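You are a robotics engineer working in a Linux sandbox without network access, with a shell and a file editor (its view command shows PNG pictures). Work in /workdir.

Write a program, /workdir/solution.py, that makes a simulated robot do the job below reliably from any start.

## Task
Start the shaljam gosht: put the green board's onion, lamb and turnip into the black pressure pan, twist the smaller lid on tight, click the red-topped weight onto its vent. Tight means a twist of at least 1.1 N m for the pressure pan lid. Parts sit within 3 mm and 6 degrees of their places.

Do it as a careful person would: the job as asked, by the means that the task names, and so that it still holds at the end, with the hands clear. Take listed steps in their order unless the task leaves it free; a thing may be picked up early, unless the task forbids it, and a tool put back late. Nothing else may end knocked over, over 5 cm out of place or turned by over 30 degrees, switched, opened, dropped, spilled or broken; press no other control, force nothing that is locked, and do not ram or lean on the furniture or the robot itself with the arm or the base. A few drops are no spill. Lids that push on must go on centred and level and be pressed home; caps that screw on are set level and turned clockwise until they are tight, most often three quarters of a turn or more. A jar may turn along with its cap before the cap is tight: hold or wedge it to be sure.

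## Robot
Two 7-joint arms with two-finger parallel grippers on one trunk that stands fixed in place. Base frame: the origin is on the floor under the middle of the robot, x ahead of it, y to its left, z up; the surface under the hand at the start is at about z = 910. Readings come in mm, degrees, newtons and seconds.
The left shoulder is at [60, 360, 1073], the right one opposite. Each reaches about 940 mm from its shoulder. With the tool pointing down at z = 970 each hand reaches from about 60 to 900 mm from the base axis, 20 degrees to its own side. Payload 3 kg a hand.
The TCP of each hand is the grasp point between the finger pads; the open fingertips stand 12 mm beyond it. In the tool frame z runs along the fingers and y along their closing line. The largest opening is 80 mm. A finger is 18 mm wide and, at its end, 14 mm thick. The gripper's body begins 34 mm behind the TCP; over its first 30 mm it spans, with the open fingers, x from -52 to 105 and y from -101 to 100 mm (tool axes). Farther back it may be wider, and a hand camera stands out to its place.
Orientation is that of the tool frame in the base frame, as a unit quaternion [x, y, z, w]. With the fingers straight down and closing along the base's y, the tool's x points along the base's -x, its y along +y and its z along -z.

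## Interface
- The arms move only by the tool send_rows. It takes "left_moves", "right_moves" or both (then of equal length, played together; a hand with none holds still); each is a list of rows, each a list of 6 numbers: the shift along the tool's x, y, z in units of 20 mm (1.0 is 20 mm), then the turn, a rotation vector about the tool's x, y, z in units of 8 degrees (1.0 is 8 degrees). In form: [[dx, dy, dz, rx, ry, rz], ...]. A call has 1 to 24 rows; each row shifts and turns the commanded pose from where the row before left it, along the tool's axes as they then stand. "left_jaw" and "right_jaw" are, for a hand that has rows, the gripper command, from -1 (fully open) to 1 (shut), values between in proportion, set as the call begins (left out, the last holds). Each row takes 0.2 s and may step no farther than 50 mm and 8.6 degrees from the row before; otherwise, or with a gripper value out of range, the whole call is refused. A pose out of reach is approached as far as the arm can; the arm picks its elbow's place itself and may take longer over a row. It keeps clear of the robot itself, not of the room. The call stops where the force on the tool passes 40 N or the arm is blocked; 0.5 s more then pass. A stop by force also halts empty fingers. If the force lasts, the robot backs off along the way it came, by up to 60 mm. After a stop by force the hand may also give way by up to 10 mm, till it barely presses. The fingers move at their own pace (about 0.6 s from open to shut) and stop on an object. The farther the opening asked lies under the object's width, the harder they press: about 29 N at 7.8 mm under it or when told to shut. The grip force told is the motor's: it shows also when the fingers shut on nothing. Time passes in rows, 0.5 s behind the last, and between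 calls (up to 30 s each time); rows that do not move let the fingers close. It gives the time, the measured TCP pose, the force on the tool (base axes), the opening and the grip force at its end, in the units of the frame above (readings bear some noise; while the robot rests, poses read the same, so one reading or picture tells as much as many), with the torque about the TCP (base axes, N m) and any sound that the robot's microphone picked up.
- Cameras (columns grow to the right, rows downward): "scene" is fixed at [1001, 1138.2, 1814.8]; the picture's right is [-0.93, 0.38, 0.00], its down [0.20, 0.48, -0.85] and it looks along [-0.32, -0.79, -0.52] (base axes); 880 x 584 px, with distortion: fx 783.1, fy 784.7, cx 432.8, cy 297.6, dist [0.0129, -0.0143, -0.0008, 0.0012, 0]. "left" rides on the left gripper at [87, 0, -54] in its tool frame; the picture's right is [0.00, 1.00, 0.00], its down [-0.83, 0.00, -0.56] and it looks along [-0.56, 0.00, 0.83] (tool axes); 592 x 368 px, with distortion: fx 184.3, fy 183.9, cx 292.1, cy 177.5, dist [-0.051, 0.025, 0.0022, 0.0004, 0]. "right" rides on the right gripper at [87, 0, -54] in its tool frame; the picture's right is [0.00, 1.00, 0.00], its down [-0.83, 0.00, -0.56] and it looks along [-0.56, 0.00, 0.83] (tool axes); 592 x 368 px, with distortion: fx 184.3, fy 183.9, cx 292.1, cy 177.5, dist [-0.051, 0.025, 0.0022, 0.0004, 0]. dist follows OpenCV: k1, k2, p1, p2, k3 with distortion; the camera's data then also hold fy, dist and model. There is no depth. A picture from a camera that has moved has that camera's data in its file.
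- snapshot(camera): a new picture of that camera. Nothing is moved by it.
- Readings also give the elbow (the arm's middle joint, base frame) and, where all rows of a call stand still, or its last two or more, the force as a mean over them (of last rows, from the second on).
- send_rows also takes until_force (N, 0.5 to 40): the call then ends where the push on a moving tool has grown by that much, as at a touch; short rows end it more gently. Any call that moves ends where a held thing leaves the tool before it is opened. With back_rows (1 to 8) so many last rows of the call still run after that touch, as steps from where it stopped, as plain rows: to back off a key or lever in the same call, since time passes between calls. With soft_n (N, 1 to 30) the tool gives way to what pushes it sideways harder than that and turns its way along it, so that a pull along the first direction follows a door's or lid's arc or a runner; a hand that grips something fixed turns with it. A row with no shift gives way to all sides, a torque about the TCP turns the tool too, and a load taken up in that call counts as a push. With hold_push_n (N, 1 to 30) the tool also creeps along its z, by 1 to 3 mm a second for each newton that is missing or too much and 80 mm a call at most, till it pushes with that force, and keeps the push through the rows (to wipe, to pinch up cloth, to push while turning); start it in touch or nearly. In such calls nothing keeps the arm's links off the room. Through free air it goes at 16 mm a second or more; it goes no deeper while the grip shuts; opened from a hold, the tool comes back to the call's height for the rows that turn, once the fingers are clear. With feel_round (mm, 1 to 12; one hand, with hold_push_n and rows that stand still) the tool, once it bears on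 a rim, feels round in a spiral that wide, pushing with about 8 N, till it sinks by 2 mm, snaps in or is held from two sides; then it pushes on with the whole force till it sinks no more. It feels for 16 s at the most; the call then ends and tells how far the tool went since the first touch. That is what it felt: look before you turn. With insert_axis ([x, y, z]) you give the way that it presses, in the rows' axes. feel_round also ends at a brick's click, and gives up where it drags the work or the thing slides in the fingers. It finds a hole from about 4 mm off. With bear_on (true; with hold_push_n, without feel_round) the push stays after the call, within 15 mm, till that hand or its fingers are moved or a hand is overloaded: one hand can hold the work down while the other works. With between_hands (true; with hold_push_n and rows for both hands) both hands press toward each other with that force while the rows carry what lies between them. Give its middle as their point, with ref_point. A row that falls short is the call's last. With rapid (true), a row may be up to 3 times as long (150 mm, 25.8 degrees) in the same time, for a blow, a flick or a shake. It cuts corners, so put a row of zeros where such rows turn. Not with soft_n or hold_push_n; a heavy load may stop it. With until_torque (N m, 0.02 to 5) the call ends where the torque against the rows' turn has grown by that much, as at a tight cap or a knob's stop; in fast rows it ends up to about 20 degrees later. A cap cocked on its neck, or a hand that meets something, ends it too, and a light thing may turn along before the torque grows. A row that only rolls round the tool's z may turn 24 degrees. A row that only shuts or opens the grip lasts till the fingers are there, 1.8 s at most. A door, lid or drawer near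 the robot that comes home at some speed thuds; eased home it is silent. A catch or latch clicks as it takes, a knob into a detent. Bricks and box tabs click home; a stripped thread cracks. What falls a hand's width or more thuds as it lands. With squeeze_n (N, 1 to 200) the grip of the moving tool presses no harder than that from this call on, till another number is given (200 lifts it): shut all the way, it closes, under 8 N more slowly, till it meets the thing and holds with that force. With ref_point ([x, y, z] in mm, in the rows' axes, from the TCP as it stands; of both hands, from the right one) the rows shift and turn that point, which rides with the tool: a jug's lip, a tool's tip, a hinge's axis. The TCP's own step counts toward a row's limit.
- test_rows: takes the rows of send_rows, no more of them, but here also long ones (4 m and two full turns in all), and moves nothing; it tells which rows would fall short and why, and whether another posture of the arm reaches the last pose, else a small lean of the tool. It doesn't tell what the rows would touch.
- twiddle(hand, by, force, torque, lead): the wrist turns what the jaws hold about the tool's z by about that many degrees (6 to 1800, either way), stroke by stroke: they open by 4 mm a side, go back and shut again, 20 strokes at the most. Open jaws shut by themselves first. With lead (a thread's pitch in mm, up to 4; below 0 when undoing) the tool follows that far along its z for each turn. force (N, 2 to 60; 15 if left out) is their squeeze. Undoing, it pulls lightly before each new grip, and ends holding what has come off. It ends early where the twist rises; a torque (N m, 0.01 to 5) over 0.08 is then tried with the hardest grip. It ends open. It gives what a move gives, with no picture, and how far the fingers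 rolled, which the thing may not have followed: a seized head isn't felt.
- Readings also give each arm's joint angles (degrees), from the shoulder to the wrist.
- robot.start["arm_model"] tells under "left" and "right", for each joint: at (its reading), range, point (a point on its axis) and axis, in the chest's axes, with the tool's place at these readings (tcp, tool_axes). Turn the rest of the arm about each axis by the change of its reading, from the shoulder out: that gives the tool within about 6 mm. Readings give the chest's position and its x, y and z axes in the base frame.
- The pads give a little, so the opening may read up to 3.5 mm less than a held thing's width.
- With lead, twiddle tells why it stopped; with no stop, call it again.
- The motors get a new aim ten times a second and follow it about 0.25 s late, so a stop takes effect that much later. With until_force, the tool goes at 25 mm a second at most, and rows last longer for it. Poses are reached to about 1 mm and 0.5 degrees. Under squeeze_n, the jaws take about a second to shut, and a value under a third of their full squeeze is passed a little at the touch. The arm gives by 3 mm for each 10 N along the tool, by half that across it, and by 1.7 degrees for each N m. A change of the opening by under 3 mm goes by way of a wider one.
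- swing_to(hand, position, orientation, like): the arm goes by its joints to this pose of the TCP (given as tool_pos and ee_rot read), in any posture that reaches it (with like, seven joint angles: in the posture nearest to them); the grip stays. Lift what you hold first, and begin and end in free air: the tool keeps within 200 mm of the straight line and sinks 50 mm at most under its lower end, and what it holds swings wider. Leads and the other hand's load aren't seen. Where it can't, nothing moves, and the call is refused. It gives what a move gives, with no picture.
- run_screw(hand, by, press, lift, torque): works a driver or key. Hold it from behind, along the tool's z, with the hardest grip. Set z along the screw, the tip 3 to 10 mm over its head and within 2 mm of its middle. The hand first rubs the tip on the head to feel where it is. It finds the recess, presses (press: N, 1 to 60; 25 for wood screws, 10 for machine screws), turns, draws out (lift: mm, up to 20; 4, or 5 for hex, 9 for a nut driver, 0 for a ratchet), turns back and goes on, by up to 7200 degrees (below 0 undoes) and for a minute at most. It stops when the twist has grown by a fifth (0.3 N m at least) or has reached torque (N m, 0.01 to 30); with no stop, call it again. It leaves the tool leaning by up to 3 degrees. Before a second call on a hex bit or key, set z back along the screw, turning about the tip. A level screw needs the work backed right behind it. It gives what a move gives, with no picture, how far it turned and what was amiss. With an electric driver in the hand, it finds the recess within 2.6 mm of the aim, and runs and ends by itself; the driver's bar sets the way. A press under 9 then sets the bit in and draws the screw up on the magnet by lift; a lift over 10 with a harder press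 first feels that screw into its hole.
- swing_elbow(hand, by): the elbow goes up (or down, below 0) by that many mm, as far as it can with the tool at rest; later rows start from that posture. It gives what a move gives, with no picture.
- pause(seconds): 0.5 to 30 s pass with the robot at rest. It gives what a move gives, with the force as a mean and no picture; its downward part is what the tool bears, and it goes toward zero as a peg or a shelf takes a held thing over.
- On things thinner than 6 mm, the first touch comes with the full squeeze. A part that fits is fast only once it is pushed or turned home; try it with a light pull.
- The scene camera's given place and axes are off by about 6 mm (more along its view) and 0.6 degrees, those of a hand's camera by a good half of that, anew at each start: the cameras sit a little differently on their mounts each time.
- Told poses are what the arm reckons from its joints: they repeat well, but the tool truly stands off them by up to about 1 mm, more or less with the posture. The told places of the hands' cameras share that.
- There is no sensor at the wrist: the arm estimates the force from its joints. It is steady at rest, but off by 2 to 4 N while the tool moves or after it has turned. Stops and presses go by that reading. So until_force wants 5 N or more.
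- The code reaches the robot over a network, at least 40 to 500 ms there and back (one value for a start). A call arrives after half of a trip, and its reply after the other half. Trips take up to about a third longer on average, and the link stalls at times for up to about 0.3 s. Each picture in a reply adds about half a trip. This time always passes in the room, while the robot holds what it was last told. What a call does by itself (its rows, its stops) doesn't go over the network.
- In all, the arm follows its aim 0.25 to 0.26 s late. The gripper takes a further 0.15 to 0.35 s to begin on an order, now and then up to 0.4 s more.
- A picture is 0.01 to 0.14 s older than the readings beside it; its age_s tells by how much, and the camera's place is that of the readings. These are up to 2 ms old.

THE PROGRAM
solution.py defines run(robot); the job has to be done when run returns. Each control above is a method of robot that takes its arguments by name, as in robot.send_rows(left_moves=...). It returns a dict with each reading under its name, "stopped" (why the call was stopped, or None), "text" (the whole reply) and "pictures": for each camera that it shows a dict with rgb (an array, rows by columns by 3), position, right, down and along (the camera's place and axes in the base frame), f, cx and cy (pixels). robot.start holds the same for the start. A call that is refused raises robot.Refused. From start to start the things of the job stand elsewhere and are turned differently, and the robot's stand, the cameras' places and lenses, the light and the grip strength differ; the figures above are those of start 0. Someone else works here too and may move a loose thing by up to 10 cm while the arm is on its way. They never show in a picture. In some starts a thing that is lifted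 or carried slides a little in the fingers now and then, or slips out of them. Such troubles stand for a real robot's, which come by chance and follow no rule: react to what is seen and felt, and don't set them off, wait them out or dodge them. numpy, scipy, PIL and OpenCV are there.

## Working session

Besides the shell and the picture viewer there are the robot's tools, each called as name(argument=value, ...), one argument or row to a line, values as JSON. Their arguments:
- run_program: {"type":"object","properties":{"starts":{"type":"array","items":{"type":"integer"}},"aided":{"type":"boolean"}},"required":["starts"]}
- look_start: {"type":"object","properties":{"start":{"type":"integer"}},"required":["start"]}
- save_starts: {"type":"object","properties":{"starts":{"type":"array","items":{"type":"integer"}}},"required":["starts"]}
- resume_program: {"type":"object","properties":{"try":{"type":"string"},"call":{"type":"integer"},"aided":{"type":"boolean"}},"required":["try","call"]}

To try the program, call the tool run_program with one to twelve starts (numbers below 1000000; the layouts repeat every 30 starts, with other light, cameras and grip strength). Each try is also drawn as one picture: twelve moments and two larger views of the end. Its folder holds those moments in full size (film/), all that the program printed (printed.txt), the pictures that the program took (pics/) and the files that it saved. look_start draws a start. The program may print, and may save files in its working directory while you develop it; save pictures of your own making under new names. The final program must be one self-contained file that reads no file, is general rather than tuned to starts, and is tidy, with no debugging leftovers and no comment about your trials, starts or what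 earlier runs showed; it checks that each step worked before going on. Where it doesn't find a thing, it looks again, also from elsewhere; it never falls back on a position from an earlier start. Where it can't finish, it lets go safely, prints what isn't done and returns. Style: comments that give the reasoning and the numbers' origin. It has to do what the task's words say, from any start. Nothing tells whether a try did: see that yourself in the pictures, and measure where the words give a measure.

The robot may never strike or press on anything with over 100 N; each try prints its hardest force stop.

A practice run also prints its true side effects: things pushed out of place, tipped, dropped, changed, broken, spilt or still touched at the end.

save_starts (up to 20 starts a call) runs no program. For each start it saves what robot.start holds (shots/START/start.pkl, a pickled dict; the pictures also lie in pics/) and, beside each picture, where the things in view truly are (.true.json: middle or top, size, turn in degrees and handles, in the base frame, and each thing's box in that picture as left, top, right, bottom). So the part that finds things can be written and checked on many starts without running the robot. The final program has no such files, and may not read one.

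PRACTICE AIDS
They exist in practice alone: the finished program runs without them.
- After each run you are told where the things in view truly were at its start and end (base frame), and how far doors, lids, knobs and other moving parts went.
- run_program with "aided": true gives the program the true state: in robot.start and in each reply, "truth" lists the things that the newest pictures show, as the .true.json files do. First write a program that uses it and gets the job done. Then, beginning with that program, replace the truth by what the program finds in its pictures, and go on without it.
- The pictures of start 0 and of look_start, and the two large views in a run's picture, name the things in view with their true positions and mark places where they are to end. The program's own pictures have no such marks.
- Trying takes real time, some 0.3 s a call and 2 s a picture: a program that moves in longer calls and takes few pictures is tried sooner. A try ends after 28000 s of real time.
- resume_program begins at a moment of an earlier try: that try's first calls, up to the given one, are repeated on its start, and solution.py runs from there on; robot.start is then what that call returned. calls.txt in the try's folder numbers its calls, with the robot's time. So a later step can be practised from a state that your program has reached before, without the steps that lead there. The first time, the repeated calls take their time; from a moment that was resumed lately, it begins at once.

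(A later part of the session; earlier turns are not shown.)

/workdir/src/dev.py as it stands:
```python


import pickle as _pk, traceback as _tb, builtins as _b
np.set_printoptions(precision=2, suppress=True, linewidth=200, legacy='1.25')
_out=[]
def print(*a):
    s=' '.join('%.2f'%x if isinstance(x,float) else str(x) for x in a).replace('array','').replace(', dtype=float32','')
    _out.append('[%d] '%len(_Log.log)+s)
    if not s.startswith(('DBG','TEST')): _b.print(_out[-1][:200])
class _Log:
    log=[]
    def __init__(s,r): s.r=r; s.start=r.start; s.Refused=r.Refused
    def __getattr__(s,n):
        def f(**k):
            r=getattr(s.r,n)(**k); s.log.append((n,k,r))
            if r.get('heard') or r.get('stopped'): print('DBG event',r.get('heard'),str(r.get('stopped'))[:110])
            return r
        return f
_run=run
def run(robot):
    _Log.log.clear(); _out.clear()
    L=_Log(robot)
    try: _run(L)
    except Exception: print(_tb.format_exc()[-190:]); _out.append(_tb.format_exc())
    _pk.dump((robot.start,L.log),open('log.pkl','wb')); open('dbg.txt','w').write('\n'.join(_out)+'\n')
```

```bash
cd /workdir && cat mk.sh && wc -l src/*.py && cat src/a_head.py src/b_see.py
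```

```text
cd /workdir; cat src/a_head.py src/b_see.py src/c_move.py src/d_job.py > core.py; cat core.py src/dev.py $1 > solution.py; python -c "import solution"
  115 src/a_head.py
  369 src/b_see.py
  241 src/c_move.py
  312 src/d_job.py
   25 src/dev.py
 1062 total
"""Start the shaljam gosht: fill the pressure pan, twist its lid tight, click the weight on.

The left hand moves the food and then steadies the pan; the right hand works the lid and the
weight. Everything is found with the two hand cameras. Lengths are in mm and angles in degrees,
in the base frame. Sizes of things were measured on the things themselves.
"""
import itertools
from dataclasses import dataclass

import cv2
import numpy as np
from scipy import ndimage
from scipy.optimize import differential_evolution, least_squares
from scipy.spatial.transform import Rotation

COUNTER = 910.0
BOARD_TOP = COUNTER + 9
BOARD_SIZE = (200, 280)
PAN_TOP = COUNTER + 95
PAN_INNER, PAN_OUTER = 88.5, 93.0       # radii of the bright rim, the outer one over its lugs
PAN_EDGES = [(86.0, 1), (93.0, -1)]     # the rim as it shows from afar: brighter, then darker
EAR_TOP = COUNTER + 72                  # the ears are the pan's two side handles
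EAR_REACH, EAR_WIDTH = 122.0, 52.0
BOWL_TOP, BOWL_RADIUS = COUNTER + 68, 74.0
SPARE_TOP, SPARE_RADIUS = COUNTER + 40, 117.0   # the larger lid, which stays where it is
LID_RADIUS = 99.0
LID_EDGE, LID_PLUG, LID_TOP = 12.0, 25.0, 54.0  # heights over the lid's lower edge
BAR_LENGTH, BAR_WIDTH = 80.0, 21.0      # the lid's black grip
VENT_OFFSET = 55.0                      # square to the bar; a brass plug lies opposite
LID_GRIP = 44.0                         # TCP height at which the fingertips just clear the dome
LID_SEAT = PAN_TOP - 11                 # the lid's lower edge when it is on the pan
VENT_TOP, VENT_SEAT = LID_SEAT + 43, LID_SEAT + 27
WEIGHT_HEIGHT, CAP_RADIUS = 33.0, 11.0

CAMERA = np.array([87.0, 0.0, -54.0])   # in the tool frame
WORKSPACE = ((200, -700), (920, 600))   # what the arms reach of the counter
GENTLE, FIRM = 14.0, 200.0              # squeezes in N: raw lamb is soft; 200 lifts the limit
CLEAR = PAN_TOP + 40                    # a TCP this high carries a piece over the rim


class Mishap(Exception):
    """One attempt went wrong; the step may be tried again after a fresh look."""


class Failed(Exception):
    """A step cannot be finished."""


def unit(angle):
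    angle = np.radians(angle)
    return np.stack([np.cos(angle), np.sin(angle)], -1)


def bearing(vector):
    return float(np.degrees(np.arctan2(vector[1], vector[0])))


def wrap(angle, period=360):
    return (angle + period / 2) % period - period / 2


def length(vectors):
    return np.linalg.norm(vectors, axis=-1)


def at_height(xy, z):
    xy = np.asarray(xy, float)[..., :2]
    return np.concatenate([xy, np.full(xy.shape[:-1] + (1,), z)], -1)


def corners(xs, ys, zs):
    return np.array(list(itertools.product(xs, ys, zs)), float)


def grid(low, high, step):
    """Places on a map whose rows run along x and whose columns run along y."""
    axes = [np.arange(a, b + step / 2, step) for a, b in zip(low, high)]
    return np.stack(np.meshgrid(*axes, indexing="ij"), -1)


def grid_about(centre, half, step):
    return grid(centre[:2] - half, centre[:2] + half, step)


def blur(image, sigma):
    return cv2.GaussianBlur(image, (0, 0), sigma)


def vertex(before, peak, after):
    """Where a parabola through three samples peaks, in samples from the middle one."""
    return (before - after) / np.minimum(2 * (before - 2 * peak + after), -1e-9)


@dataclass
class Block:
    """An upright rounded box on the counter; with no half sizes it is a cylinder."""
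    centre: np.ndarray
    top: float
    radius: float = 0.0
    half: tuple = (0.0, 0.0)
    yaw: float = 0.0
    wall: float = np.inf    # thickness, if it is hollow
    foot: float = -np.inf   # its underside, if it overhangs

    def gap(self, points):
        """Level distance from the block's side, below zero inside."""
        axes = unit([self.yaw, self.yaw + 90])
        out = np.abs((points[..., :2] - self.centre) @ axes.T) - self.half
        return length(np.maximum(out, 0)) + np.minimum(out.max(-1), 0) - self.radius

    def clearance(self, points):
        gap = self.gap(points)
        return np.max([gap, -gap - self.wall, points[..., 2] - self.top, self.foot - points[..., 2]], 0)


# ---------------------------------------------------------------- seeing

class View:
    """A hand camera's picture, with colours scaled so that the gripper's grey reads 1."""

    def __init__(self, picture, grey, mount):
        self.picture = picture
        self.rgb = (picture["rgb"] / grey).astype(np.float32)
        self.light = self.rgb.mean(2)
        # The offset keeps the grain in dark parts from counting as contrast.
        self.log = np.log(self.light + 0.13)
        self.matrix = np.array([[picture["f"], 0, picture["cx"]],
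                                [0, picture.get("fy", picture["f"]), picture["cy"]], [0, 0, 1.0]])
        self.dist = np.array(picture.get("dist", np.zeros(5)), float)
        self.remount(mount)

    def remount(self, mount):
        """Correct the told place by a shift and a small turn, both in the camera's axes."""
        axes = np.array([self.picture[k] for k in ("right", "down", "along")], float)
        self.position = np.array(self.picture["position"], float) + mount[:3] @ axes
        self.axes = Rotation.from_rotvec(mount[3:], degrees=True).as_matrix() @ axes

    def project(self, points):
        local = (np.asarray(points, float) - self.position) @ self.axes.T
        x, y = (np.clip(local[..., i] / np.maximum(local[..., 2], 1), -3, 3) for i in (0, 1))
        k1, k2, p1, p2, k3 = self.dist
        r2 = x * x + y * y
        gain = 1 + r2 * (k1 + r2 * (k2 + r2 * k3))
        bent = np.stack([x * gain + 2 * p1 * x * y + p2 * (r2 + 2 * x * x),
                         y * gain + 2 * p2 * x * y + p1 * (r2 + 2 * y * y)], -1)
        return bent * np.diag(self.matrix)[:2] + self.matrix[:2, 2]

    def rays(self, pixels):
        flat = cv2.undistortPointsIter(np.array(pixels, float).reshape(-1, 1, 2), self.matrix,
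                                       self.dist, None, None, (3, 50, 1e-6)).reshape(-1, 2)
        return at_height(flat, 1.0) @ self.axes

    def on_plane(self, pixels, z):
        rays = self.rays(pixels)
        return self.position[:2] + rays[:, :2] * (z - self.position[2]) / rays[:, 2:]

    def sample(self, image, points):
        """The image's values at a 2-D array of points, and which of the points are in view."""
        u, v = np.moveaxis(self.project(points).astype(np.float32), -1, 0)
        # The fingertips begin 0.3 focal lengths under the optical axis.
        last_row = self.matrix[1, 2] + 0.26 * self.matrix[1, 1]
        seen = (u > 1) & (u < image.shape[1] - 2) & (v > 1) & (v < last_row)
        return cv2.remap(image, u, v, cv2.INTER_LINEAR, borderMode=cv2.BORDER_REPLICATE), seen

    def colours(self, places, z):
        return self.sample(self.rgb, at_height(places, z))

    def hidden(self, places, z, block):
        """Which places at height z lie behind the block: their sight line passes through it."""
        slope = (self.position[:2] - places) / (self.position[2] - z)
        return np.any([block.gap(places + slope * (height - z)) < 3
                       for height in np.linspace(max(z, block.foot), block.top, 4)], 0)


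# Colour classes go by ratios, which shade leaves alone. Green over red is about 1.6 on the board,
# 1.0 on onion and turnip, 0.5 on lamb and 0.35 on the weight's cap; the counter reads about 0.25.

def is_green(rgb):
    r, g, b = np.moveaxis(rgb, -1, 0)
    return (g > 1.3 * r) & (g > 1.25 * b) & (g > 0.3)


def creaminess(rgb):
    """Excess green, which warm or cold light leaves alone: 0.04 on floor and steel, 0.18 on food."""
    return 2 - (rgb[..., 0] + rgb[..., 2]) / (rgb[..., 1] + 1e-6)


def is_pale(rgb):
    r, g, b = np.moveaxis(rgb, -1, 0)
    return (r > 0.42) & (g > 0.85 * r) & (g < 1.25 * r) & ((creaminess(rgb) > 0.1) | (g > 1.35))


def is_red(rgb):
    """The last test leaves out the cupboard's wood, which is yellower."""
    r, g, b = np.moveaxis(rgb, -1, 0)
    return (r > 0.25) & (g < 0.72 * r) & (b < 0.75 * r) & (g - b < 0.25 * (r - g))


def match_speckle(first, second, places, reach):
    """Pairs of map places at which two maps of the counter show the same 29-cell patch."""
    (a, usable_a), (b, usable_b) = first, second
    half, step = 14, places[1, 0, 0] - places[0, 0, 0]
    wide = half + reach
    usable = cv2.erode((usable_a & usable_b).astype(np.uint8), np.ones((2 * half + 1,) * 2))
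    pairs = []
    for i, j in itertools.product(*(range(wide, n - wide, 10) for n in a.shape)):
        patch = a[i - half:i + half + 1, j - half:j + half + 1]
        if not usable[i, j] or np.abs(patch).max() > 0.25:  # strong edges belong to things
            continue
        fit = cv2.matchTemplate(b[i - wide:i + wide + 1, j - wide:j + wide + 1], patch,
                                cv2.TM_CCOEFF_NORMED)
        m, n = np.unravel_index(fit.argmax(), fit.shape)
        if fit[m, n] > 0.5 and 0 < min(m, n) and max(m, n) < 2 * reach:
            shift = np.array([m + vertex(*fit[m - 1:m + 2, n]), n + vertex(*fit[m, n - 1:n + 2])])
            pairs.append((places[i, j], places[i, j] + (shift - reach) * step))
    return np.array(pairs)


def calibrate(views, places):
    """The camera's mounting error: the one that makes the counter's speckle agree in all views."""
    mount = np.zeros(6)
    for reach in (16, 4):  # map cells to search: first the whole error, then what is left of it
        maps = []
        for view in views:
            log, seen = view.sample(view.log, at_height(places, COUNTER))
            rgb = blur(view.colours(places, COUNTER)[0], 2)
            steep = length(places - view.position[:2]) < 1.25 * (view.position[2] - COUNTER)
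            stone = (rgb.max(2) < 0.6) & ~is_green(rgb)
            maps.append((blur(log, 1) - blur(log, 4), seen & steep & stone))
        matches = []
        for (a, map_a), (b, map_b) in itertools.combinations(zip(views, maps), 2):
            pairs = match_speckle(map_a, map_b, places, reach)
            if len(pairs):
                points = at_height(pairs, COUNTER)
                matches.append((a, a.project(points[:, 0]), b, b.project(points[:, 1])))
        if sum(len(match[1]) for match in matches) < 40:
            return None

        def misfit(trial):
            for view in views:
                view.remount(trial)
            gaps = [(a.on_plane(in_a, COUNTER) - b.on_plane(in_b, COUNTER)).ravel()
                    for a, in_a, b, in_b in matches]
            return np.concatenate(gaps + [trial / [10, 10, 10, 1, 1, 1]])

        mount = least_squares(misfit, mount, loss="soft_l1", f_scale=0.5).x
        mount = least_squares(misfit, mount, loss="cauchy", f_scale=0.4).x
        misfit(mount)
    return mount


def find_ring(views, z, edges):
    """The middle of the best level ring at height z, and its score from 0 to 1.

    edges lists (radius, sign), the sign being +1 where the picture gets brighter outward.
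    Only the gradient's direction counts, so that one glaring arc cannot outvote a whole ring.
    """
    step = 2.5
    places = grid(*WORKSPACE, step)
    offsets = grid_about(np.zeros(2), 130, step)
    radii = length(offsets) + 1e-9
    ring = sum(sign * np.exp(-((radii - radius) / step) ** 2) for radius, sign in edges)
    ring = (ring / np.abs(ring).sum()).astype(np.float32)
    votes, weight = 0, 0
    for view in views:
        log, seen = view.sample(view.log, at_height(places, z))
        slope = np.stack(np.gradient(blur(log, 1)), -1)
        slope *= (seen / (length(slope) + 0.03))[..., None]
        votes += sum(cv2.filter2D(slope[..., i], -1, ring * offsets[..., i] / radii,
                                  borderType=cv2.BORDER_CONSTANT) for i in (0, 1))
        weight += cv2.filter2D(seen.astype(np.float32), -1, np.abs(ring))
    score = votes / np.maximum(weight, min(len(views), 1.5))
    return places[np.unravel_index(score.argmax(), score.shape)], float(score.max())


def trace_edge(view, points, normals, reach):
    """How far along each normal the picture brightens most, and whether that is a clear edge."""
    step = 0.4
    offsets = np.arange(-reach, reach + step / 2, step)
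    light, seen = view.sample(view.light, points[:, None] + normals[:, None] * offsets[:, None])
    slope = ndimage.gaussian_filter1d(light, 1.5, axis=1, order=1)
    best = slope[:, 1:-1].argmax(1) + 1
    before, peak, after = (slope[np.arange(len(best)), best + i] for i in (-1, 0, 1))
    clear = seen.all(1) & (peak > 0.008) & (peak >= np.maximum(before, after))
    return offsets[best] + step * np.clip(vertex(before, peak, after), -1, 1), clear


def fit_ring(view, centre, z, radius, sign, reaches=(7, 3)):
    """Refine a level circle. Returns its middle, its radius and the share of it that was seen."""
    spokes = unit(np.arange(0, 360, 2))
    for reach in reaches:
        shift, clear = trace_edge(view, at_height(centre + radius * spokes, z),
                                  at_height(sign * spokes, 0), reach)
        if clear.sum() < 30:
            return centre, radius, 0.0
        edge = (centre + (radius + sign * shift)[:, None] * spokes)[clear]
        fit = least_squares(lambda p: length(edge - p[:2]) - p[2], [*centre, radius],
                            loss="cauchy", f_scale=reach / 7)
        centre, radius = fit.x[:2], fit.x[2]
    return centre, radius, (np.abs(fit.fun) < 1).sum() / len(spokes)


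def find_board(views):
    """The green rectangle of the board's size, or None."""
    step = 2.0
    places = grid(*WORKSPACE, step)
    green, looks = 0, 0
    for view in views:
        rgb, seen = view.colours(places, BOARD_TOP)
        green, looks = green + (is_green(rgb) & seen), looks + seen
    labels, count = ndimage.label(ndimage.binary_opening(green > 0.5 * looks, np.ones((4, 4))))
    if not count:
        return None
    cells = places[labels == np.bincount(labels.ravel())[1:].argmax() + 1]
    centre, size, yaw = cv2.minAreaRect(cells.astype(np.float32))
    if np.abs(np.sort(size) - BOARD_SIZE).max() > 40:
        return None
    return Block(np.array(centre), BOARD_TOP, half=(size[0] / 2, size[1] / 2), yaw=yaw)


def find_ears(views, pan):
    """Bearing of the pan's left ear: where the outline of two ears fits the edges best."""
    side = np.linspace(PAN_OUTER + 4, EAR_REACH - 4, 10)
    end = np.linspace(-20, 20, 10)
    outline = np.concatenate([np.c_[side, np.full(10, s * EAR_WIDTH / 2)] for s in (1, -1)]
                             + [np.c_[np.full(10, EAR_REACH), end]])
    normals = np.repeat([[0, 1], [0, -1], [1, 0]], 10, axis=0)
    angles = np.arange(0, 360, 0.5)
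    axes = np.stack([unit(angles), unit(angles + 90)], 1)
    score = 0
    for view in views:
        (inside, seen), (outside, _) = (
            view.sample(view.log, at_height(pan + (outline + s * normals) @ axes, EAR_TOP - 3))
            for s in (-1.5, 1.5))
        seen &= ~view.hidden(pan + outline @ axes, EAR_TOP, Block(pan, PAN_TOP, PAN_OUTER + 2))
        contrast = (np.clip(outside - inside, -0.1, 0.1) * seen).reshape(-1, 3, 10)
        score += np.abs(contrast.mean(2)).sum(1)
    score = ndimage.gaussian_filter1d(score.reshape(2, -1).sum(0), 2, mode="wrap")
    return angles[score.argmax()]


def find_vent_bearing(view, centre, base):
    """Bearing of the vent from the lid's middle, seen from straight above; None if no bar shows."""
    angles = np.arange(0, 180, 2.0)
    along = np.r_[-34:-18:3, 19:35:3]
    spine = centre + unit(angles)[:, None] * along[:, None]
    darkness = view.sample(view.log, at_height(spine, base + LID_TOP))[0].mean(1)
    if np.median(darkness) - darkness.min() < 0.25:
        return None
    bar = angles[ndimage.gaussian_filter1d(darkness, 5, mode="wrap").argmin()]

    # The bar's two long edges give its direction to a fraction of a degree.
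    along = np.tile(np.linspace(-32, 32, 33), 2)
    side = np.repeat([1.0, -1.0], 33)
    for reach in (6, 3):
        normals = side[:, None] * unit(bar + 90)
        edges = centre + along[:, None] * unit(bar) + normals * BAR_WIDTH / 2
        shift, clear = trace_edge(view, at_height(edges, base + LID_TOP - 3),
                                  at_height(normals, 0), reach)
        if clear.sum() < 25:
            return None
        fit = least_squares(lambda p: (p[0] * along + p[1] + side * (p[2] - shift))[clear],
                            np.zeros(3), loss="soft_l1", f_scale=0.3)
        bar += np.degrees(fit.x[0])

    # The steel vent hardly shows on the steel lid, but the brass plug opposite it does.
    def brass(angle):
        rgb = view.colours(grid_about(centre + VENT_OFFSET * unit(angle), 10, 1), base + LID_PLUG)[0]
        yellow = blur((rgb[..., 1] - rgb[..., 2]) / (rgb[..., 1] + rgb[..., 2] + 0.1), 1.5)
        return yellow[6:-6, 6:-6].max() - np.median(yellow)

    plug = max((bar + 90, bar - 90), key=brass)
    print("DBG brass %.2f %.2f" % (brass(plug), brass(plug + 180)))
    return wrap(plug + 180) if brass(plug) > 0.06 else None


def find_leaning_lid(views, low, high):
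    """Grip point and angles (yaw, pitch, roll) of a lid that lies askew between two corners.

    A model of the bright disc with its dark bar is moved till it fits all views. None if it doesn't.
    """
    spokes, along = unit(np.arange(0, 360, 10)), np.linspace(-34, 34, 12)
    bar = np.concatenate([corners(along, (-7, 7), (0,)), corners((-36, 36), along[::2] / 5, (0,))])
    beside = np.concatenate([corners(along, (-17, 17), (0,)), corners((-46, 46), along[::2] / 5, (0,))])
    model = np.concatenate([at_height(95 * spokes, LID_EDGE), at_height(103 * spokes, LID_EDGE),
                            at_height(beside, LID_TOP - 4), at_height(bar, LID_TOP - 4),
                            at_height(70 * spokes, LID_PLUG)]) - [0, 0, LID_GRIP]

    def misfit(trials):
        turns = Rotation.from_euler("ZYX", trials[3:].T, degrees=True).as_matrix()
        points = trials[:3].T[:, None] + model @ turns.transpose(0, 2, 1)
        fit = 0
        for view in views:
            log, seen = view.sample(view.log, points)
            rim, outside, steel, black, dome = np.split(np.where(seen, log, np.nan), 5, axis=1)
            contrasts = np.clip([rim - outside, steel - black, dome + 0.7], -0.4, 0.4)
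            fit += np.nan_to_num(contrasts).mean((0, 2)) / 0.4
        return -fit / len(views)

    bounds = [*zip(low, high), (COUNTER + 40, PAN_TOP + 60), (-30, 210), (-45, 45), (-45, 45)]
    best = differential_evolution(misfit, bounds, strategy="randtobest1bin", popsize=80, maxiter=200,
                                  seed=1, polish=False, vectorized=True, updating="deferred")
    print("DBG leaning", best.x, best.fun, best.nit)
    return best.x if best.fun < -0.65 else None


@dataclass(eq=False)
class Lump:
    """A small pale or red thing on the counter."""
    cells: np.ndarray   # the places that it covers
    area: float
    rgb: np.ndarray

    @property
    def centre(self):
        return self.cells.mean(0)

    @property
    def red(self):
        return bool(is_red(self.rgb))

    @property
    def whiteness(self):
        return self.rgb[2] / self.rgb[1]

    @property
    def block(self):
        return Block(self.centre, BOARD_TOP + 28, 19)  # half the diagonal of a 27 mm cube

    def matches(self, rgb):
        return is_red(rgb) if self.red else is_pale(rgb)

    def width(self, angle):
        return np.ptp(self.cells @ unit(angle))


def find_lumps(views, tall, has_colour):
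    """Things of one colour, by carving: a place is filled only if nearly every view shows it so.

    That removes the lamps' glare, which wanders from view to view, and whatever lies below the
    counter. 19 mm over the counter the cut passes through pieces both on and off the board.
    """
    step, z = 2.0, COUNTER + 19
    places = grid(*WORKSPACE, step)
    looks, filled, colours = 0, 0, []
    for view in views:
        rgb, seen = view.colours(places, z)
        seen &= length(places - view.position[:2]) < 1.3 * (view.position[2] - z)
        for block in tall:
            seen &= ~view.hidden(places, z, block)
        mask = ndimage.binary_closing(has_colour(blur(rgb, 0.7)), iterations=2)
        looks, filled = looks + seen, filled + (ndimage.binary_dilation(mask) & seen)
        colours.append((view.colours(places, z + 8)[0], seen))
    solid = ndimage.binary_opening((looks >= 2) & (filled >= 0.8 * looks), np.ones((4, 4)))
    labels, count = ndimage.label(solid)
    lumps = []
    for label in range(1, count + 1):
        cells = labels == label
        core = ndimage.binary_erosion(cells)
        rgb = np.median(np.concatenate([top[seen & core] for top, seen in colours]), 0)
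        lumps.append(Lump(places[cells], cells.sum() * step ** 2, rgb))
    return lumps


def outline(view, lump):
    """The lump as a close view from straight above shows it, or None if it is not there."""
    step = 0.8
    places = grid_about(lump.centre, 44, step)
    rgb = blur(view.colours(places, COUNTER + 28)[0], 0.8)
    mask = ndimage.binary_fill_holes(ndimage.binary_closing(lump.matches(rgb), iterations=3))
    # Glare or floor that adjoins the thing is cut off where the carved shape ends.
    carved = length(places[:, :, None] - lump.cells[::2]).min(2) < 3
    for allowed in (mask, mask & carved):
        labels, _ = ndimage.label(ndimage.binary_opening(allowed, iterations=5))
        votes = np.bincount(labels[carved], minlength=2)[1:]
        if votes.max() * step ** 2 < 0.3 * lump.area:
            return None
        cells = places[labels == votes.argmax() + 1]
        area = len(cells) * step ** 2
        if area < 1200 and area > 0.95 * cv2.contourArea(cv2.convexHull(cells.astype(np.float32))):
            break
    return Lump(cells, area, lump.rgb)
```

```bash
cd /workdir && cat src/c_move.py src/dev.py
```

```text
# ---------------------------------------------------------------- moving

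@dataclass
class Pose:
    """A TCP pose. At yaw 0 the camera is on the robot's side and the jaws close along y.

    The pitch turns the tool about the jaws' closing line: at 34 the camera looks straight down,
    and below 0 the hand leans over toward its camera's side. The yaw is not wrapped, so that the
    wrist goes the way round that its joint allows.
    """
    position: np.ndarray
    yaw: float
    pitch: float = 0.0

    @property
    def rotation(self):
        return Rotation.from_euler("ZY", [self.yaw, 180 + self.pitch], degrees=True)

    def at(self, z):
        return Pose(at_height(self.position, z), self.yaw, self.pitch)

    def shifted(self, shift):
        return Pose(self.position + shift, self.yaw, self.pitch)

    def raised(self, by):
        return self.at(self.position[2] + by)

    def toward(self, other, share):
        return Pose(self.position + share * (other.position - self.position),
                    self.yaw + share * (other.yaw - self.yaw),
                    self.pitch + share * (other.pitch - self.pitch))

    def clearance(self, shape, blocks):
        points = self.position + self.rotation.apply(shape)
        return min((block.clearance(points).min() for block in blocks), default=np.inf)


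# The hand's outline in the tool frame: palm, its wider back, the box on its front, the camera.
BODY = np.concatenate([corners((-20, 20), np.linspace(-104, 104, 15), (-36, -70)),
                       corners((-31, 31), np.linspace(-104, 104, 9), (-105,)),
                       corners((-52,), (-16, 0, 16), (-51, -70, -88)),
                       corners((78, 111), (-14, 14), (-66,)), corners((98,), (-14, 14), (-50,))])


def fingers(opening):
    """Fingertips and the knuckles, which stand 27 mm out from the pads, in the tool frame."""
    half = opening / 2
    one = np.concatenate([corners((-9, 0, 9), (half, half + 7, half + 14), (12,)),
                          corners((-11, 11), (half + 27,), (-22,))])
    return np.concatenate([one, one * [1, -1, 1]])


class Link:
    """The robot's controls, its newest readings and the sounds that it has heard."""

    def __init__(self, robot):
        self.robot, self.readings, self.sounds = robot, robot.start, []

    def call(self, control, **arguments):
        try:
            reply = getattr(self.robot, control)(**arguments)
        except self.robot.Refused as refusal:
            raise Mishap(f"{control} was refused: {refusal}") from refusal
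        if "left_tool_pos" in reply:
            self.readings = reply
        if reply.get("heard"):
            self.sounds.append(str(reply["heard"]))
        return reply


class Arm:
    STILL = [0.0] * 6

    def __init__(self, link, side):
        self.link, self.side = link, side
        start = link.robot.start
        self.shoulder = np.add(start["chest position"], start["arm_model"][side]["point"][0])
        self.yaw = 0.0
        self.mount = None
        # The palm fills the picture's last rows and serves as a grey card.
        palm = start["pictures"][side]["rgb"][-6:, 250:340]
        self.grey = np.median(palm.reshape(-1, 3), 0)

    def reading(self, name):
        return np.array(self.link.readings[f"{self.side}_{name}"], float)

    @property
    def opening(self):
        return float(self.reading("opening"))

    @property
    def pose(self):
        x, y, z = Rotation.from_quat(self.reading("ee_rot")).as_matrix().T
        return Pose(self.reading("tool_pos"), self.yaw + wrap(bearing(y) - 90 - self.yaw),
                    bearing([-z[2], x[2]]))

    def yaw_range(self, place):
        """The yaws that the last joint (-209 to 119, mirrored on the left) allows, less a margin."""
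        heading = bearing(place[:2] - self.shoulder[:2])
        return heading + np.array([-194, 104] if self.side == "left" else [-104, 194])

    def strain(self, pose):
        """How far the wrist would lie outside the shell round the shoulder that it reaches with ease.

        The wrist lies 207 mm behind the TCP and 88 mm to the side; the elbow's range keeps it
        between 213 and 719 mm from the shoulder.
        """
        axis = pose.rotation.apply([0, 0, 1])
        arm = pose.position - 207 * axis - self.shoulder
        span = np.hypot(length(np.cross(arm, axis)) - 88, arm @ axis)
        least, most = self.yaw_range(self.shoulder + arm)
        return max(0, span - 695, 225 - span, least - pose.yaw, pose.yaw - most)

    def rows(self, poses, step, swing=7.5):
        rows, start = [], self.pose
        position, rotation = start.position, Rotation.from_quat(self.reading("ee_rot"))
        for goal in poses:
            turn = np.hypot(goal.yaw - start.yaw, goal.pitch - start.pitch)
            count = int(max(length(goal.position - start.position) / step, turn / swing)) + 1
            for i in range(1, count + 1):
                pose = start.toward(goal, i / count)
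                shift = rotation.inv().apply(pose.position - position)
                twist = (rotation.inv() * pose.rotation).as_rotvec(degrees=True)
                rows.append(np.r_[shift / 20, twist / 8].tolist())
                position, rotation = pose.position, pose.rotation
            start = goal
        return rows

    def send(self, rows, opening=None, **options):
        """Play rows; returns why they were stopped, or None."""
        if opening is not None:
            options[f"{self.side}_jaw"] = float(np.clip(1 - opening / 40, -1, 1))
        for first in range(0, len(rows), 24):
            part = rows[first:first + 24]
            wrist = self.reading("joint angles")[6]
            reply = self.link.call("send_rows", **{f"{self.side}_moves": part}, **options)
            # The last joint's travel tells which way round the hand went.
            self.yaw += (self.reading("joint angles")[6] - wrist) * (1 if self.side == "left" else -1)
            self.yaw = self.pose.yaw
            if reply["stopped"]:
                return reply["stopped"]
        return None

    def move(self, *poses, opening=None, step=45.0, within=10.0):
        """Go through free air."""
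        stopped = self.send(self.rows(poses, step) + [self.STILL], opening)
        if stopped:
            raise Mishap(stopped)
        if length(self.pose.position - poses[-1].position) > within:
            raise Mishap(f"the {self.side} hand fell short of its aim")

    def settle(self, pose):
        """Take out the millimetre or two that a long move leaves."""
        for _ in range(3):
            if length(self.pose.position - pose.position) > 0.5:
                self.move(pose)

    def touch(self, pose, force, step=5.0):
        """Go slowly toward the pose until something pushes back; tells whether it did."""
        return self.send(self.rows([pose], step), until_force=force) is not None

    def grip(self, opening, squeeze=FIRM):
        self.send([self.STILL], opening, squeeze_n=squeeze)

    def reaches(self, *poses):
        rows = self.rows(poses, 150, 30)
        return "every row is in reach" in self.link.call("test_rows", **{f"{self.side}_moves": rows})["text"]

    def snapshot(self):
        picture = self.link.call("snapshot", camera=self.side)["pictures"][self.side]
        return self.view(picture)

    def view(self, picture):
        return View(picture, self.grey, np.zeros(6) if self.mount is None else self.mount)

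    def look(self, place, z, yaw, pitch=20.0):
        """Take a picture with the camera over the place, at the nearest yaw that is in reach.

        At pitch 20 the part of the picture that the fingers leave free is centred on the place.
        """
        poses = [Pose(at_height(place, z), angle, pitch) for angle in np.arange(*self.yaw_range(place), 5.0)]
        poses = [pose.shifted(-pose.rotation.apply(CAMERA)) for pose in poses]
        # The picture carries the camera's true place, so falling a little short does no harm.
        self.travel(min(poses, key=lambda pose: 10 * self.strain(pose) + abs(pose.yaw - yaw)), within=80)
        return self.snapshot()

    def travel(self, *poses, **options):
        """Go to the first pose by way of a height that clears the pan, then on to the others."""
        here, first = self.pose, poses[0]
        over = [pose.at(CLEAR) for pose in (here, first) if pose.position[2] < CLEAR - 3]
        self.move(*over, *poses, **options)

    def park(self):
        self.travel(Pose(at_height(self.shoulder[:2] * [1, 1.15] + [400, 0], COUNTER + 300), 0.0))


def plan_grasps(arm, centre, width, heights, low, tall):
    """Grasps on a small thing, best first, as (pose, opening).

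    width(angle) is the thing's width along a closing line. The narrowest line meets its flat
    faces, so it is preferred; the hand leans only where it would otherwise meet something tall.
    heights lists what the fingertips may come down to, the best first.
    """
    ground = Block(centre, BOARD_TOP, 500)
    options = []
    for yaw in np.arange(*arm.yaw_range(centre), 4.0):
        across = width(yaw + 90)
        for pitch, (rank, tips) in itertools.product((0, -12, 12, -24, 24, -34), enumerate(heights)):
            depth = np.dot([12, 9], unit(abs(pitch)))  # the fingertip's lowest corner
            pose = Pose(at_height(centre, tips + depth), yaw, pitch)
            room = pose.clearance(BODY, tall + low)
            if room < 4 or pose.clearance(BODY, [ground]) < 0 or arm.strain(pose) > 0:
                continue
            for play in (18, 10):
                gap = pose.clearance(fingers(across + play), tall + low)
                cost = (across + 0.12 * abs(pitch) + 2 * rank + 0.15 * (18 - play) + 0.008 * abs(yaw)
                        + 0.4 * max(12 - room, 0) + 3 * max(2.5 - gap, 0))
                if gap > -6:
                    options.append((cost, pose, across + play))
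    return [option[1:] for option in sorted(options, key=lambda option: option[0])]


def plan_drop(arm, pan, slot):
    """The lowest pose from which a piece can be let go at the slot without touching the pan.

    The palm is longer than the pan is wide and stops 8 mm over the rim, which leaves the piece a
    fall of about 5 cm. For a far pan the hand leans toward the shoulder and stays a little higher.
    """
    wall = [Block(pan, PAN_TOP, PAN_OUTER, wall=7)]
    hand, now = np.concatenate([BODY, fingers(44), fingers(44) + [0, 0, -12]]), arm.pose.yaw
    for place in (slot, (slot + pan) / 2, pan + 45 * unit(bearing(arm.shoulder[:2] - pan))):
        poses = [Pose(at_height(place, PAN_TOP - depth), yaw, pitch) for depth, yaw, pitch in
                 itertools.product((28, 20, 12, 4), np.arange(*arm.yaw_range(place), 10.0),
                                   (0, -10, 10, -20, 20, 30))]
        poses.sort(key=lambda pose: pose.position[2] + 0.1 * abs(pose.yaw - now) + 0.3 * abs(pose.pitch))
        for pose in poses:
            if not arm.strain(pose.at(CLEAR)) and pose.clearance(hand, wall) >= 7:
                return pose
    raise Failed("the pan is out of reach")




import pickle as _pk, traceback as _tb, builtins as _b
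np.set_printoptions(precision=2, suppress=True, linewidth=200, legacy='1.25')
_out=[]
def print(*a):
    s=' '.join('%.2f'%x if isinstance(x,float) else str(x) for x in a).replace('array','').replace(', dtype=float32','')
    _out.append('[%d] '%len(_Log.log)+s)
    if not s.startswith(('DBG','TEST')): _b.print(_out[-1][:200])
class _Log:
    log=[]
    def __init__(s,r): s.r=r; s.start=r.start; s.Refused=r.Refused
    def __getattr__(s,n):
        def f(**k):
            r=getattr(s.r,n)(**k); s.log.append((n,k,r))
            if r.get('heard') or r.get('stopped'): print('DBG event',r.get('heard'),str(r.get('stopped'))[:110])
            return r
        return f
_run=run
def run(robot):
    _Log.log.clear(); _out.clear()
    L=_Log(robot)
    try: _run(L)
    except Exception: print(_tb.format_exc()[-190:]); _out.append(_tb.format_exc())
    _pk.dump((robot.start,L.log),open('log.pkl','wb')); open('dbg.txt','w').write('\n'.join(_out)+'\n')
```

```bash
cd /workdir && cat src/d_job.py
```

```text
# ---------------------------------------------------------------- the job

class Cook:
    def __init__(self, robot):
        self.link = Link(robot)
        self.left, self.right = Arm(self.link, "left"), Arm(self.link, "right")
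        self.board = self.pan = self.ear = self.lid = self.weight = None
        self.pieces, self.onion_limit, self.delivered = [], None, 0
        self.ignored, self.bystanders = [], []

    # ------------------------------------------------------------ looking round

    def tall(self):
        return [Block(self.pan, PAN_TOP, PAN_OUTER),
                Block(self.pan, EAR_TOP, half=(EAR_REACH, EAR_WIDTH / 2), yaw=self.ear, foot=EAR_TOP - 14),
                *self.bystanders]

    def overview(self):
        """Find the big things from high up, from further places if one of them is missing."""
        for x, y in ((480, 230), (600, 130), (400, 330)):
            views = [self.left.look(np.array([x, y]), COUNTER + 450, 0, 13),
                     self.right.look(np.array([x, y - 460]), COUNTER + 450, 0, 13)]
            self.board = find_board(views[:1])
            # Each view is searched by itself: before calibration the two disagree by up to 20 mm.
            (self.pan, pan_score), (self.lid, lid_score) = (
                max((find_ring([view], z, edges) for view in views), key=lambda found: found[1])
                for z, edges in ((PAN_TOP, PAN_EDGES), (COUNTER + LID_EDGE, [(LID_RADIUS, -1)])))
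            print("DBG overview", self.board and self.board.centre, self.pan, pan_score, self.lid, lid_score)
            if self.board and pan_score > 0.35 and lid_score > 0.5:
                return views
        raise Mishap("the board, the pan and the lid were not all found")

    def circle(self, arm, distant, centre, stations, stone):
        """Pictures from all sides of a place; the first such round also calibrates the camera."""
        views = [arm.look(centre + [x, y], COUNTER + height, yaw, pitch)
                 for x, y, height, yaw, pitch in stations]
        if arm.mount is None:
            arm.mount = calibrate(views, grid(centre + stone[0], centre + stone[1], 1.25))
            print("DBG mount", arm.mount)
        if arm.mount is None:
            raise Mishap(f"the {arm.side} camera could not be calibrated")
        distant.remount(arm.mount)
        return views + [distant]

    def survey(self):
        distant = self.overview()
        views = self.circle(self.right, distant[1], (self.pan + self.lid) / 2,
                            [(-60, 200, 320, -60, 10), (-170, 40, 290, 0, 0), (20, 0, 210, 0, 20),
                             (0, -200, 260, 90, 0), (110, 30, 290, 175, 0)], ([-180, -330], [130, 300]))
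        self.right.park()
        views += self.circle(self.left, distant[0], self.board.centre,
                             [(0, -150, 270, 85, 0), (-150, -30, 270, 0, 0), (-40, -150, 300, 0, 20),
                              (0, 130, 270, -90, 0), (130, -30, 270, -175, 0)], ([-170, -300], [300, 170]))
        self.pan, score = find_ring(views, PAN_TOP, PAN_EDGES)
        self.pan = fit_ring(views[0], self.pan, PAN_TOP, PAN_INNER, 1)[0]
        self.ear = find_ears(views, self.pan)
        self.bystanders = []
        for z, top, radius in ((BOWL_TOP, BOWL_TOP, BOWL_RADIUS), (COUNTER + LID_EDGE, SPARE_TOP, SPARE_RADIUS)):
            centre, score = find_ring(views, z, [(radius, -1)])
            print("DBG bystander", centre, score)
            if score > 0.35:
                self.bystanders.append(Block(centre, top, radius + 3))
        lid = Block(self.lid, COUNTER + LID_PLUG, LID_RADIUS + 8)
        lumps = [lump for colour in (is_pale, is_red) for lump in find_lumps(views, self.tall() + [lid], colour)
                 if 150 < lump.area < 3000
                 and (self.board.gap(lump.centre) < 150 or length(lump.centre - self.pan) < 320)]
        print("DBG lumps", [(lump.centre.round(), lump.area, lump.rgb.round(2)) for lump in lumps])
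        # The weight's cap is a purer red than lamb, and half as large.
        caps = [lump for lump in lumps if lump.red and lump.area < 650]
        self.weight = min(caps, key=lambda lump: lump.area * lump.rgb[1] / lump.rgb[0], default=None)
        self.pieces = [lump for lump in lumps if lump is not self.weight and lump.area > 400
                       and (lump.red or creaminess(lump.rgb) > 0.1)
                       and all(length(lump.centre - place) > 8 for place in self.ignored)]

    def find_pan(self, arm):
        """Measure the pan from straight above, following it if it has been moved."""
        for height in (220, 330, 220, 330, 220):
            view = arm.look(self.pan, PAN_TOP + height, arm.yaw)
            centre, score = find_ring([view], PAN_TOP, PAN_EDGES)
            centre, radius, share = fit_ring(view, centre, PAN_TOP, PAN_INNER, 1)
            print("DBG pan", centre, score, radius, share)
            if abs(radius - PAN_INNER) < 2.5 and share > 0.35:
                if length(centre - self.pan) > 5:
                    self.ear = find_ears([view], centre)
                self.pan = centre
                if length(centre - view.position[:2]) < 25:
                    return
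        raise Mishap("the pan was not found")

    # ------------------------------------------------------------ the food

    def fill_pan(self):
        """Move pieces until a fresh survey finds none left outside the pan."""
        for _ in range(6):
            self.survey()
            if not self.pieces:
                return
            pale = [piece.whiteness for piece in self.pieces if not piece.red]
            if self.onion_limit is None and pale:
                self.onion_limit = (min(pale) + max(pale)) / 2  # onion is yellower than turnip
            self.pieces.sort(key=lambda piece: 1 if piece.red else 2 * (piece.whiteness > self.onion_limit))
            while self.pieces:
                if self.pick_piece(self.pieces.pop(0)):
                    self.drop_piece()
        raise Failed("pieces keep turning up outside the pan")

    def pick_piece(self, lump):
        arm = self.left
        piece = outline(arm.look(lump.centre, COUNTER + 210, arm.yaw / 2, 15), lump)
        if piece is None or piece.area < 480:
            self.ignored.append(lump.centre)
            raise Mishap("a piece is not where it was seen")
        low = [other.block for other in self.pieces + [self.weight] if other] + [self.board]
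        heights = [BOARD_TOP + 3]
        if self.board.gap(piece.centre) > -3:
            heights.insert(0, COUNTER + 4)
        grasps = plan_grasps(arm, piece.centre, piece.width, heights, low, self.tall())
        grasp = self.take(arm, piece, grasps, GENTLE)
        print("DBG piece", piece.centre, piece.area, lump.area, grasp, piece.width(grasp.yaw + 90), arm.opening)
        if not 15 < arm.opening < 45:
            raise Mishap("the jaws did not close on the piece")

        # Leave the counter's edge before rising far, and go to the pan over the board.
        lifted = grasp.at(BOARD_TOP + 50)
        inward = self.board.centre - piece.centre
        onward = grasp.at(CLEAR).shifted(at_height(inward * min(1, 70 / length(inward)), 0))
        if min(lifted.toward(onward, share).clearance(np.r_[BODY, fingers(40)], self.tall())
               for share in np.linspace(0, 1, 8)) < 10:
            lifted = grasp.at(CLEAR)
        arm.move(lifted, onward, step=25)
        return True

    def take(self, arm, lump, grasps, squeeze):
        """Close the jaws on a lump with the best grasp in reach, after a last look at it."""
        for grasp, opening in grasps[:40:2]:
            if arm.reaches(grasp.at(CLEAR), grasp):
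                break
        else:
            raise Mishap("no grasp has room")
        arm.travel(grasp.raised(48), opening=opening, step=30)
        rgb = arm.snapshot().colours(grid_about(lump.centre, 5, 1), COUNTER + 24)[0]
        if lump.matches(rgb).mean() < 0.5:
            raise Mishap("the thing was moved while the hand came")
        arm.touch(grasp, 12)
        if arm.pose.position[2] > grasp.position[2] + 3:
            raise Mishap("a finger met something on the way down")
        arm.grip(0, squeeze)
        return grasp

    def drop_piece(self):
        """Let the piece go low in the pan, each at a place of its own so that no heap grows."""
        arm = self.left
        slot = self.delivered % 12
        radius, angle = (48, 40 * slot) if slot < 9 else (14, 120 * slot)
        for _ in range(3):
            goal = plan_drop(arm, self.pan, self.pan + radius * unit(angle))
            arm.travel(goal.at(CLEAR), step=30)
            centre, rim, share = fit_ring(arm.snapshot(), self.pan, PAN_TOP, PAN_INNER, 1)
            print("DBG rim", centre - self.pan, rim, share)
            if share > 0.15 and length(centre - self.pan) < 7 and abs(rim - PAN_INNER) < 5:
                break
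            self.find_pan(arm)
        else:
            raise Mishap("the pan is not under the hand")
        if arm.opening < 12:
            raise Mishap("the piece slipped out")
        arm.move(goal.raised(30), step=20)
        if arm.touch(goal, 8):
            arm.move(arm.pose.raised(4))
        arm.grip(arm.opening + 12)
        self.delivered += 1
        arm.move(arm.pose.at(CLEAR))

    # ------------------------------------------------------------ the lid

    def find_lid(self, place, base):
        """Middle of the lid whose lower edge is at the base height, and its vent's bearing."""
        for height in (250, 380, 250, 380, 250):
            view = self.right.look(place, base + height, 90)
            centre, score = find_ring([view], base + LID_EDGE, [(LID_RADIUS, -1)])
            centre, radius, share = fit_ring(view, centre, base + LID_EDGE, LID_RADIUS, -1)
            print("DBG lid", centre, score, radius, share)
            if abs(radius - LID_RADIUS) < 3 and share > 0.5:
                place = centre
                if length(centre - view.position[:2]) < 15:
                    vent = find_vent_bearing(view, centre, base)
                    print("DBG vent", vent)
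                    if vent is not None:
                        return centre, vent
        raise Mishap("the lid was not found")

    def hold_pan(self):
        """Grip the left ear, leaning 45 degrees outward to leave room for the lid and right hand."""
        arm = self.left
        for _ in range(3):
            ear = self.pan + (EAR_REACH - 10) * unit(self.ear)
            grasp = Pose(at_height(ear, EAR_TOP - 4), self.ear - 180, -45)
            arm.travel(grasp.shifted(grasp.rotation.apply([0, 0, -95])), opening=80)
            before = self.pan
            self.find_pan(self.right)
            if length(self.pan - before) < 2.5:
                break
        if arm.touch(grasp, 12):
            raise Mishap("a finger met the pan's ear")
        arm.grip(0)
        if abs(arm.opening - EAR_WIDTH) > 5:
            raise Mishap("the jaws did not close on the pan's ear")

    def release_pan(self):
        self.left.grip(80)
        here = self.left.pose
        self.left.move(here.shifted(here.rotation.apply([0, 0, -70])), step=20)
        self.left.park()

    def close_pan(self):
        arm = self.right
        self.hold_pan()
        self.find_pan(arm)
        self.lid, vent = self.find_lid(self.lid, COUNTER)
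        grasp = Pose(at_height(self.lid, COUNTER + LID_GRIP), (vent + 90 + 10) % 180 - 10)
        arm.travel(grasp.raised(45), opening=50)
        arm.settle(grasp.raised(45))
        print("DBG hover", fit_ring(arm.snapshot(), self.lid, COUNTER + LID_EDGE + 3, LID_RADIUS - 2, -1))
        if arm.touch(grasp, 12):
            raise Mishap("a finger met the lid's bar")
        arm.grip(0)
        if abs(arm.opening - BAR_WIDTH) > 4:
            raise Mishap("the jaws did not close on the lid's bar")
        print("DBG held", self.lid_in_hand())
        seat = Pose(at_height(self.pan, LID_SEAT + LID_GRIP), 180)
        arm.move(grasp.at(seat.position[2] + 30), seat.raised(30), step=25)
        arm.settle(seat.raised(20))
        print("DBG held", self.lid_in_hand())
        arm.touch(seat.raised(-5), 8, step=2)
        print("DBG seat", arm.pose.position - seat.position)
        if arm.pose.position[2] > seat.position[2] + 5:
            raise Failed("the lid does not sit")
        self.twist_lid()
        arm.grip(65)
        arm.move(arm.pose.raised(60))
        self.release_pan()

    def lid_in_hand(self):
        pose = self.right.pose
        centre, radius, share = fit_ring(self.right.snapshot(), pose.position[:2],
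                                         pose.position[2] - LID_GRIP + LID_EDGE + 3, LID_RADIUS - 2, -1)
        return unit([pose.yaw, pose.yaw + 90]) @ (centre - pose.position[:2]), radius, share

    def twist_lid(self):
        arm = self.right
        start = arm.pose.yaw
        arm.send([[0, 0, 0, 0, 0, 0.5]] * 14, hold_push_n=8, until_torque=1.0)
        for _ in range(30):
            arm.send([[0, 0, 0, 0, 0, 0.25]] * 2 + [arm.STILL] * 2)
            print("DBG twist", round(start - arm.pose.yaw), arm.reading("torque")[2], arm.opening, arm.reading("force"))
            if arm.reading("torque")[2] > 2.0:
                arm.send([[0, 0, 0, 0, 0, -0.25]] * 3)
                return
        raise Failed("the lid does not get tight")

    # ------------------------------------------------------------ the weight

    def fit_weight(self):
        arm = self.right
        self.pan, vent = self.find_lid(self.pan, LID_SEAT)
        place = self.pan + VENT_OFFSET * unit(vent)
        cap = outline(arm.look(self.weight.centre, COUNTER + 250, 0, 15), self.weight)
        tall = self.tall() + [Block(self.pan, LID_SEAT + 20, LID_RADIUS)]
        grasps = plan_grasps(arm, cap.centre, lambda angle: 25.0, [COUNTER + 11], [self.board], tall)
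        arm.move(grasps[0][0].at(LID_SEAT + 90))
        grasp = self.take(arm, cap, grasps, FIRM)
        held = arm.pose.position[2] - COUNTER
        print("DBG weight", cap.centre, cap.area, grasp, arm.opening, place)
        arm.snapshot()
        seat = Pose(at_height(place, VENT_SEAT + held), 0 if abs(vent) > 90 else 90, grasp.pitch)
        arm.move(grasp.at(LID_SEAT + 95), seat.at(LID_SEAT + 95), step=25)
        arm.settle(seat.raised(24))
        arm.snapshot()
        arm.touch(seat.raised(-4), 7, step=2)
        print("DBG vent", arm.pose.position - seat.position, self.link.sounds, arm.reading("force"))
        down = seat.rotation.inv().apply([0, 0, -1]).tolist()
        if arm.pose.position[2] > seat.position[2] + 6:
            arm.send([arm.STILL] * 4, hold_push_n=10, feel_round=4, insert_axis=down)
            print("DBG felt", arm.pose.position - seat.position, self.link.sounds, self.link.readings["stopped"])
        arm.send([arm.STILL] * 6, hold_push_n=10, insert_axis=down)
        print("DBG pressed", arm.pose.position - seat.position, self.link.sounds, arm.reading("force"))
        arm.grip(42)
        arm.move(arm.pose.raised(50), step=15)
        arm.snapshot()
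        arm.park()
        print("DBG end", self.link.sounds)

    def attempt(self, step, tries):
        for _ in range(tries):
            try:
                return step()
            except Mishap as mishap:
                print(f"Looking again: {mishap}")
                for arm in (self.right, self.left):
                    arm.grip(max(arm.opening + 12, 40))
                    arm.park()
        raise Failed("too many attempts went wrong")


def run(robot):
    cook = Cook(robot)
    try:
        cook.attempt(cook.fill_pan, 8)
        cook.attempt(cook.close_pan, 3)
        cook.attempt(cook.fit_weight, 1)
    except Failed as failure:
        print(f"Not done: {failure}")
```

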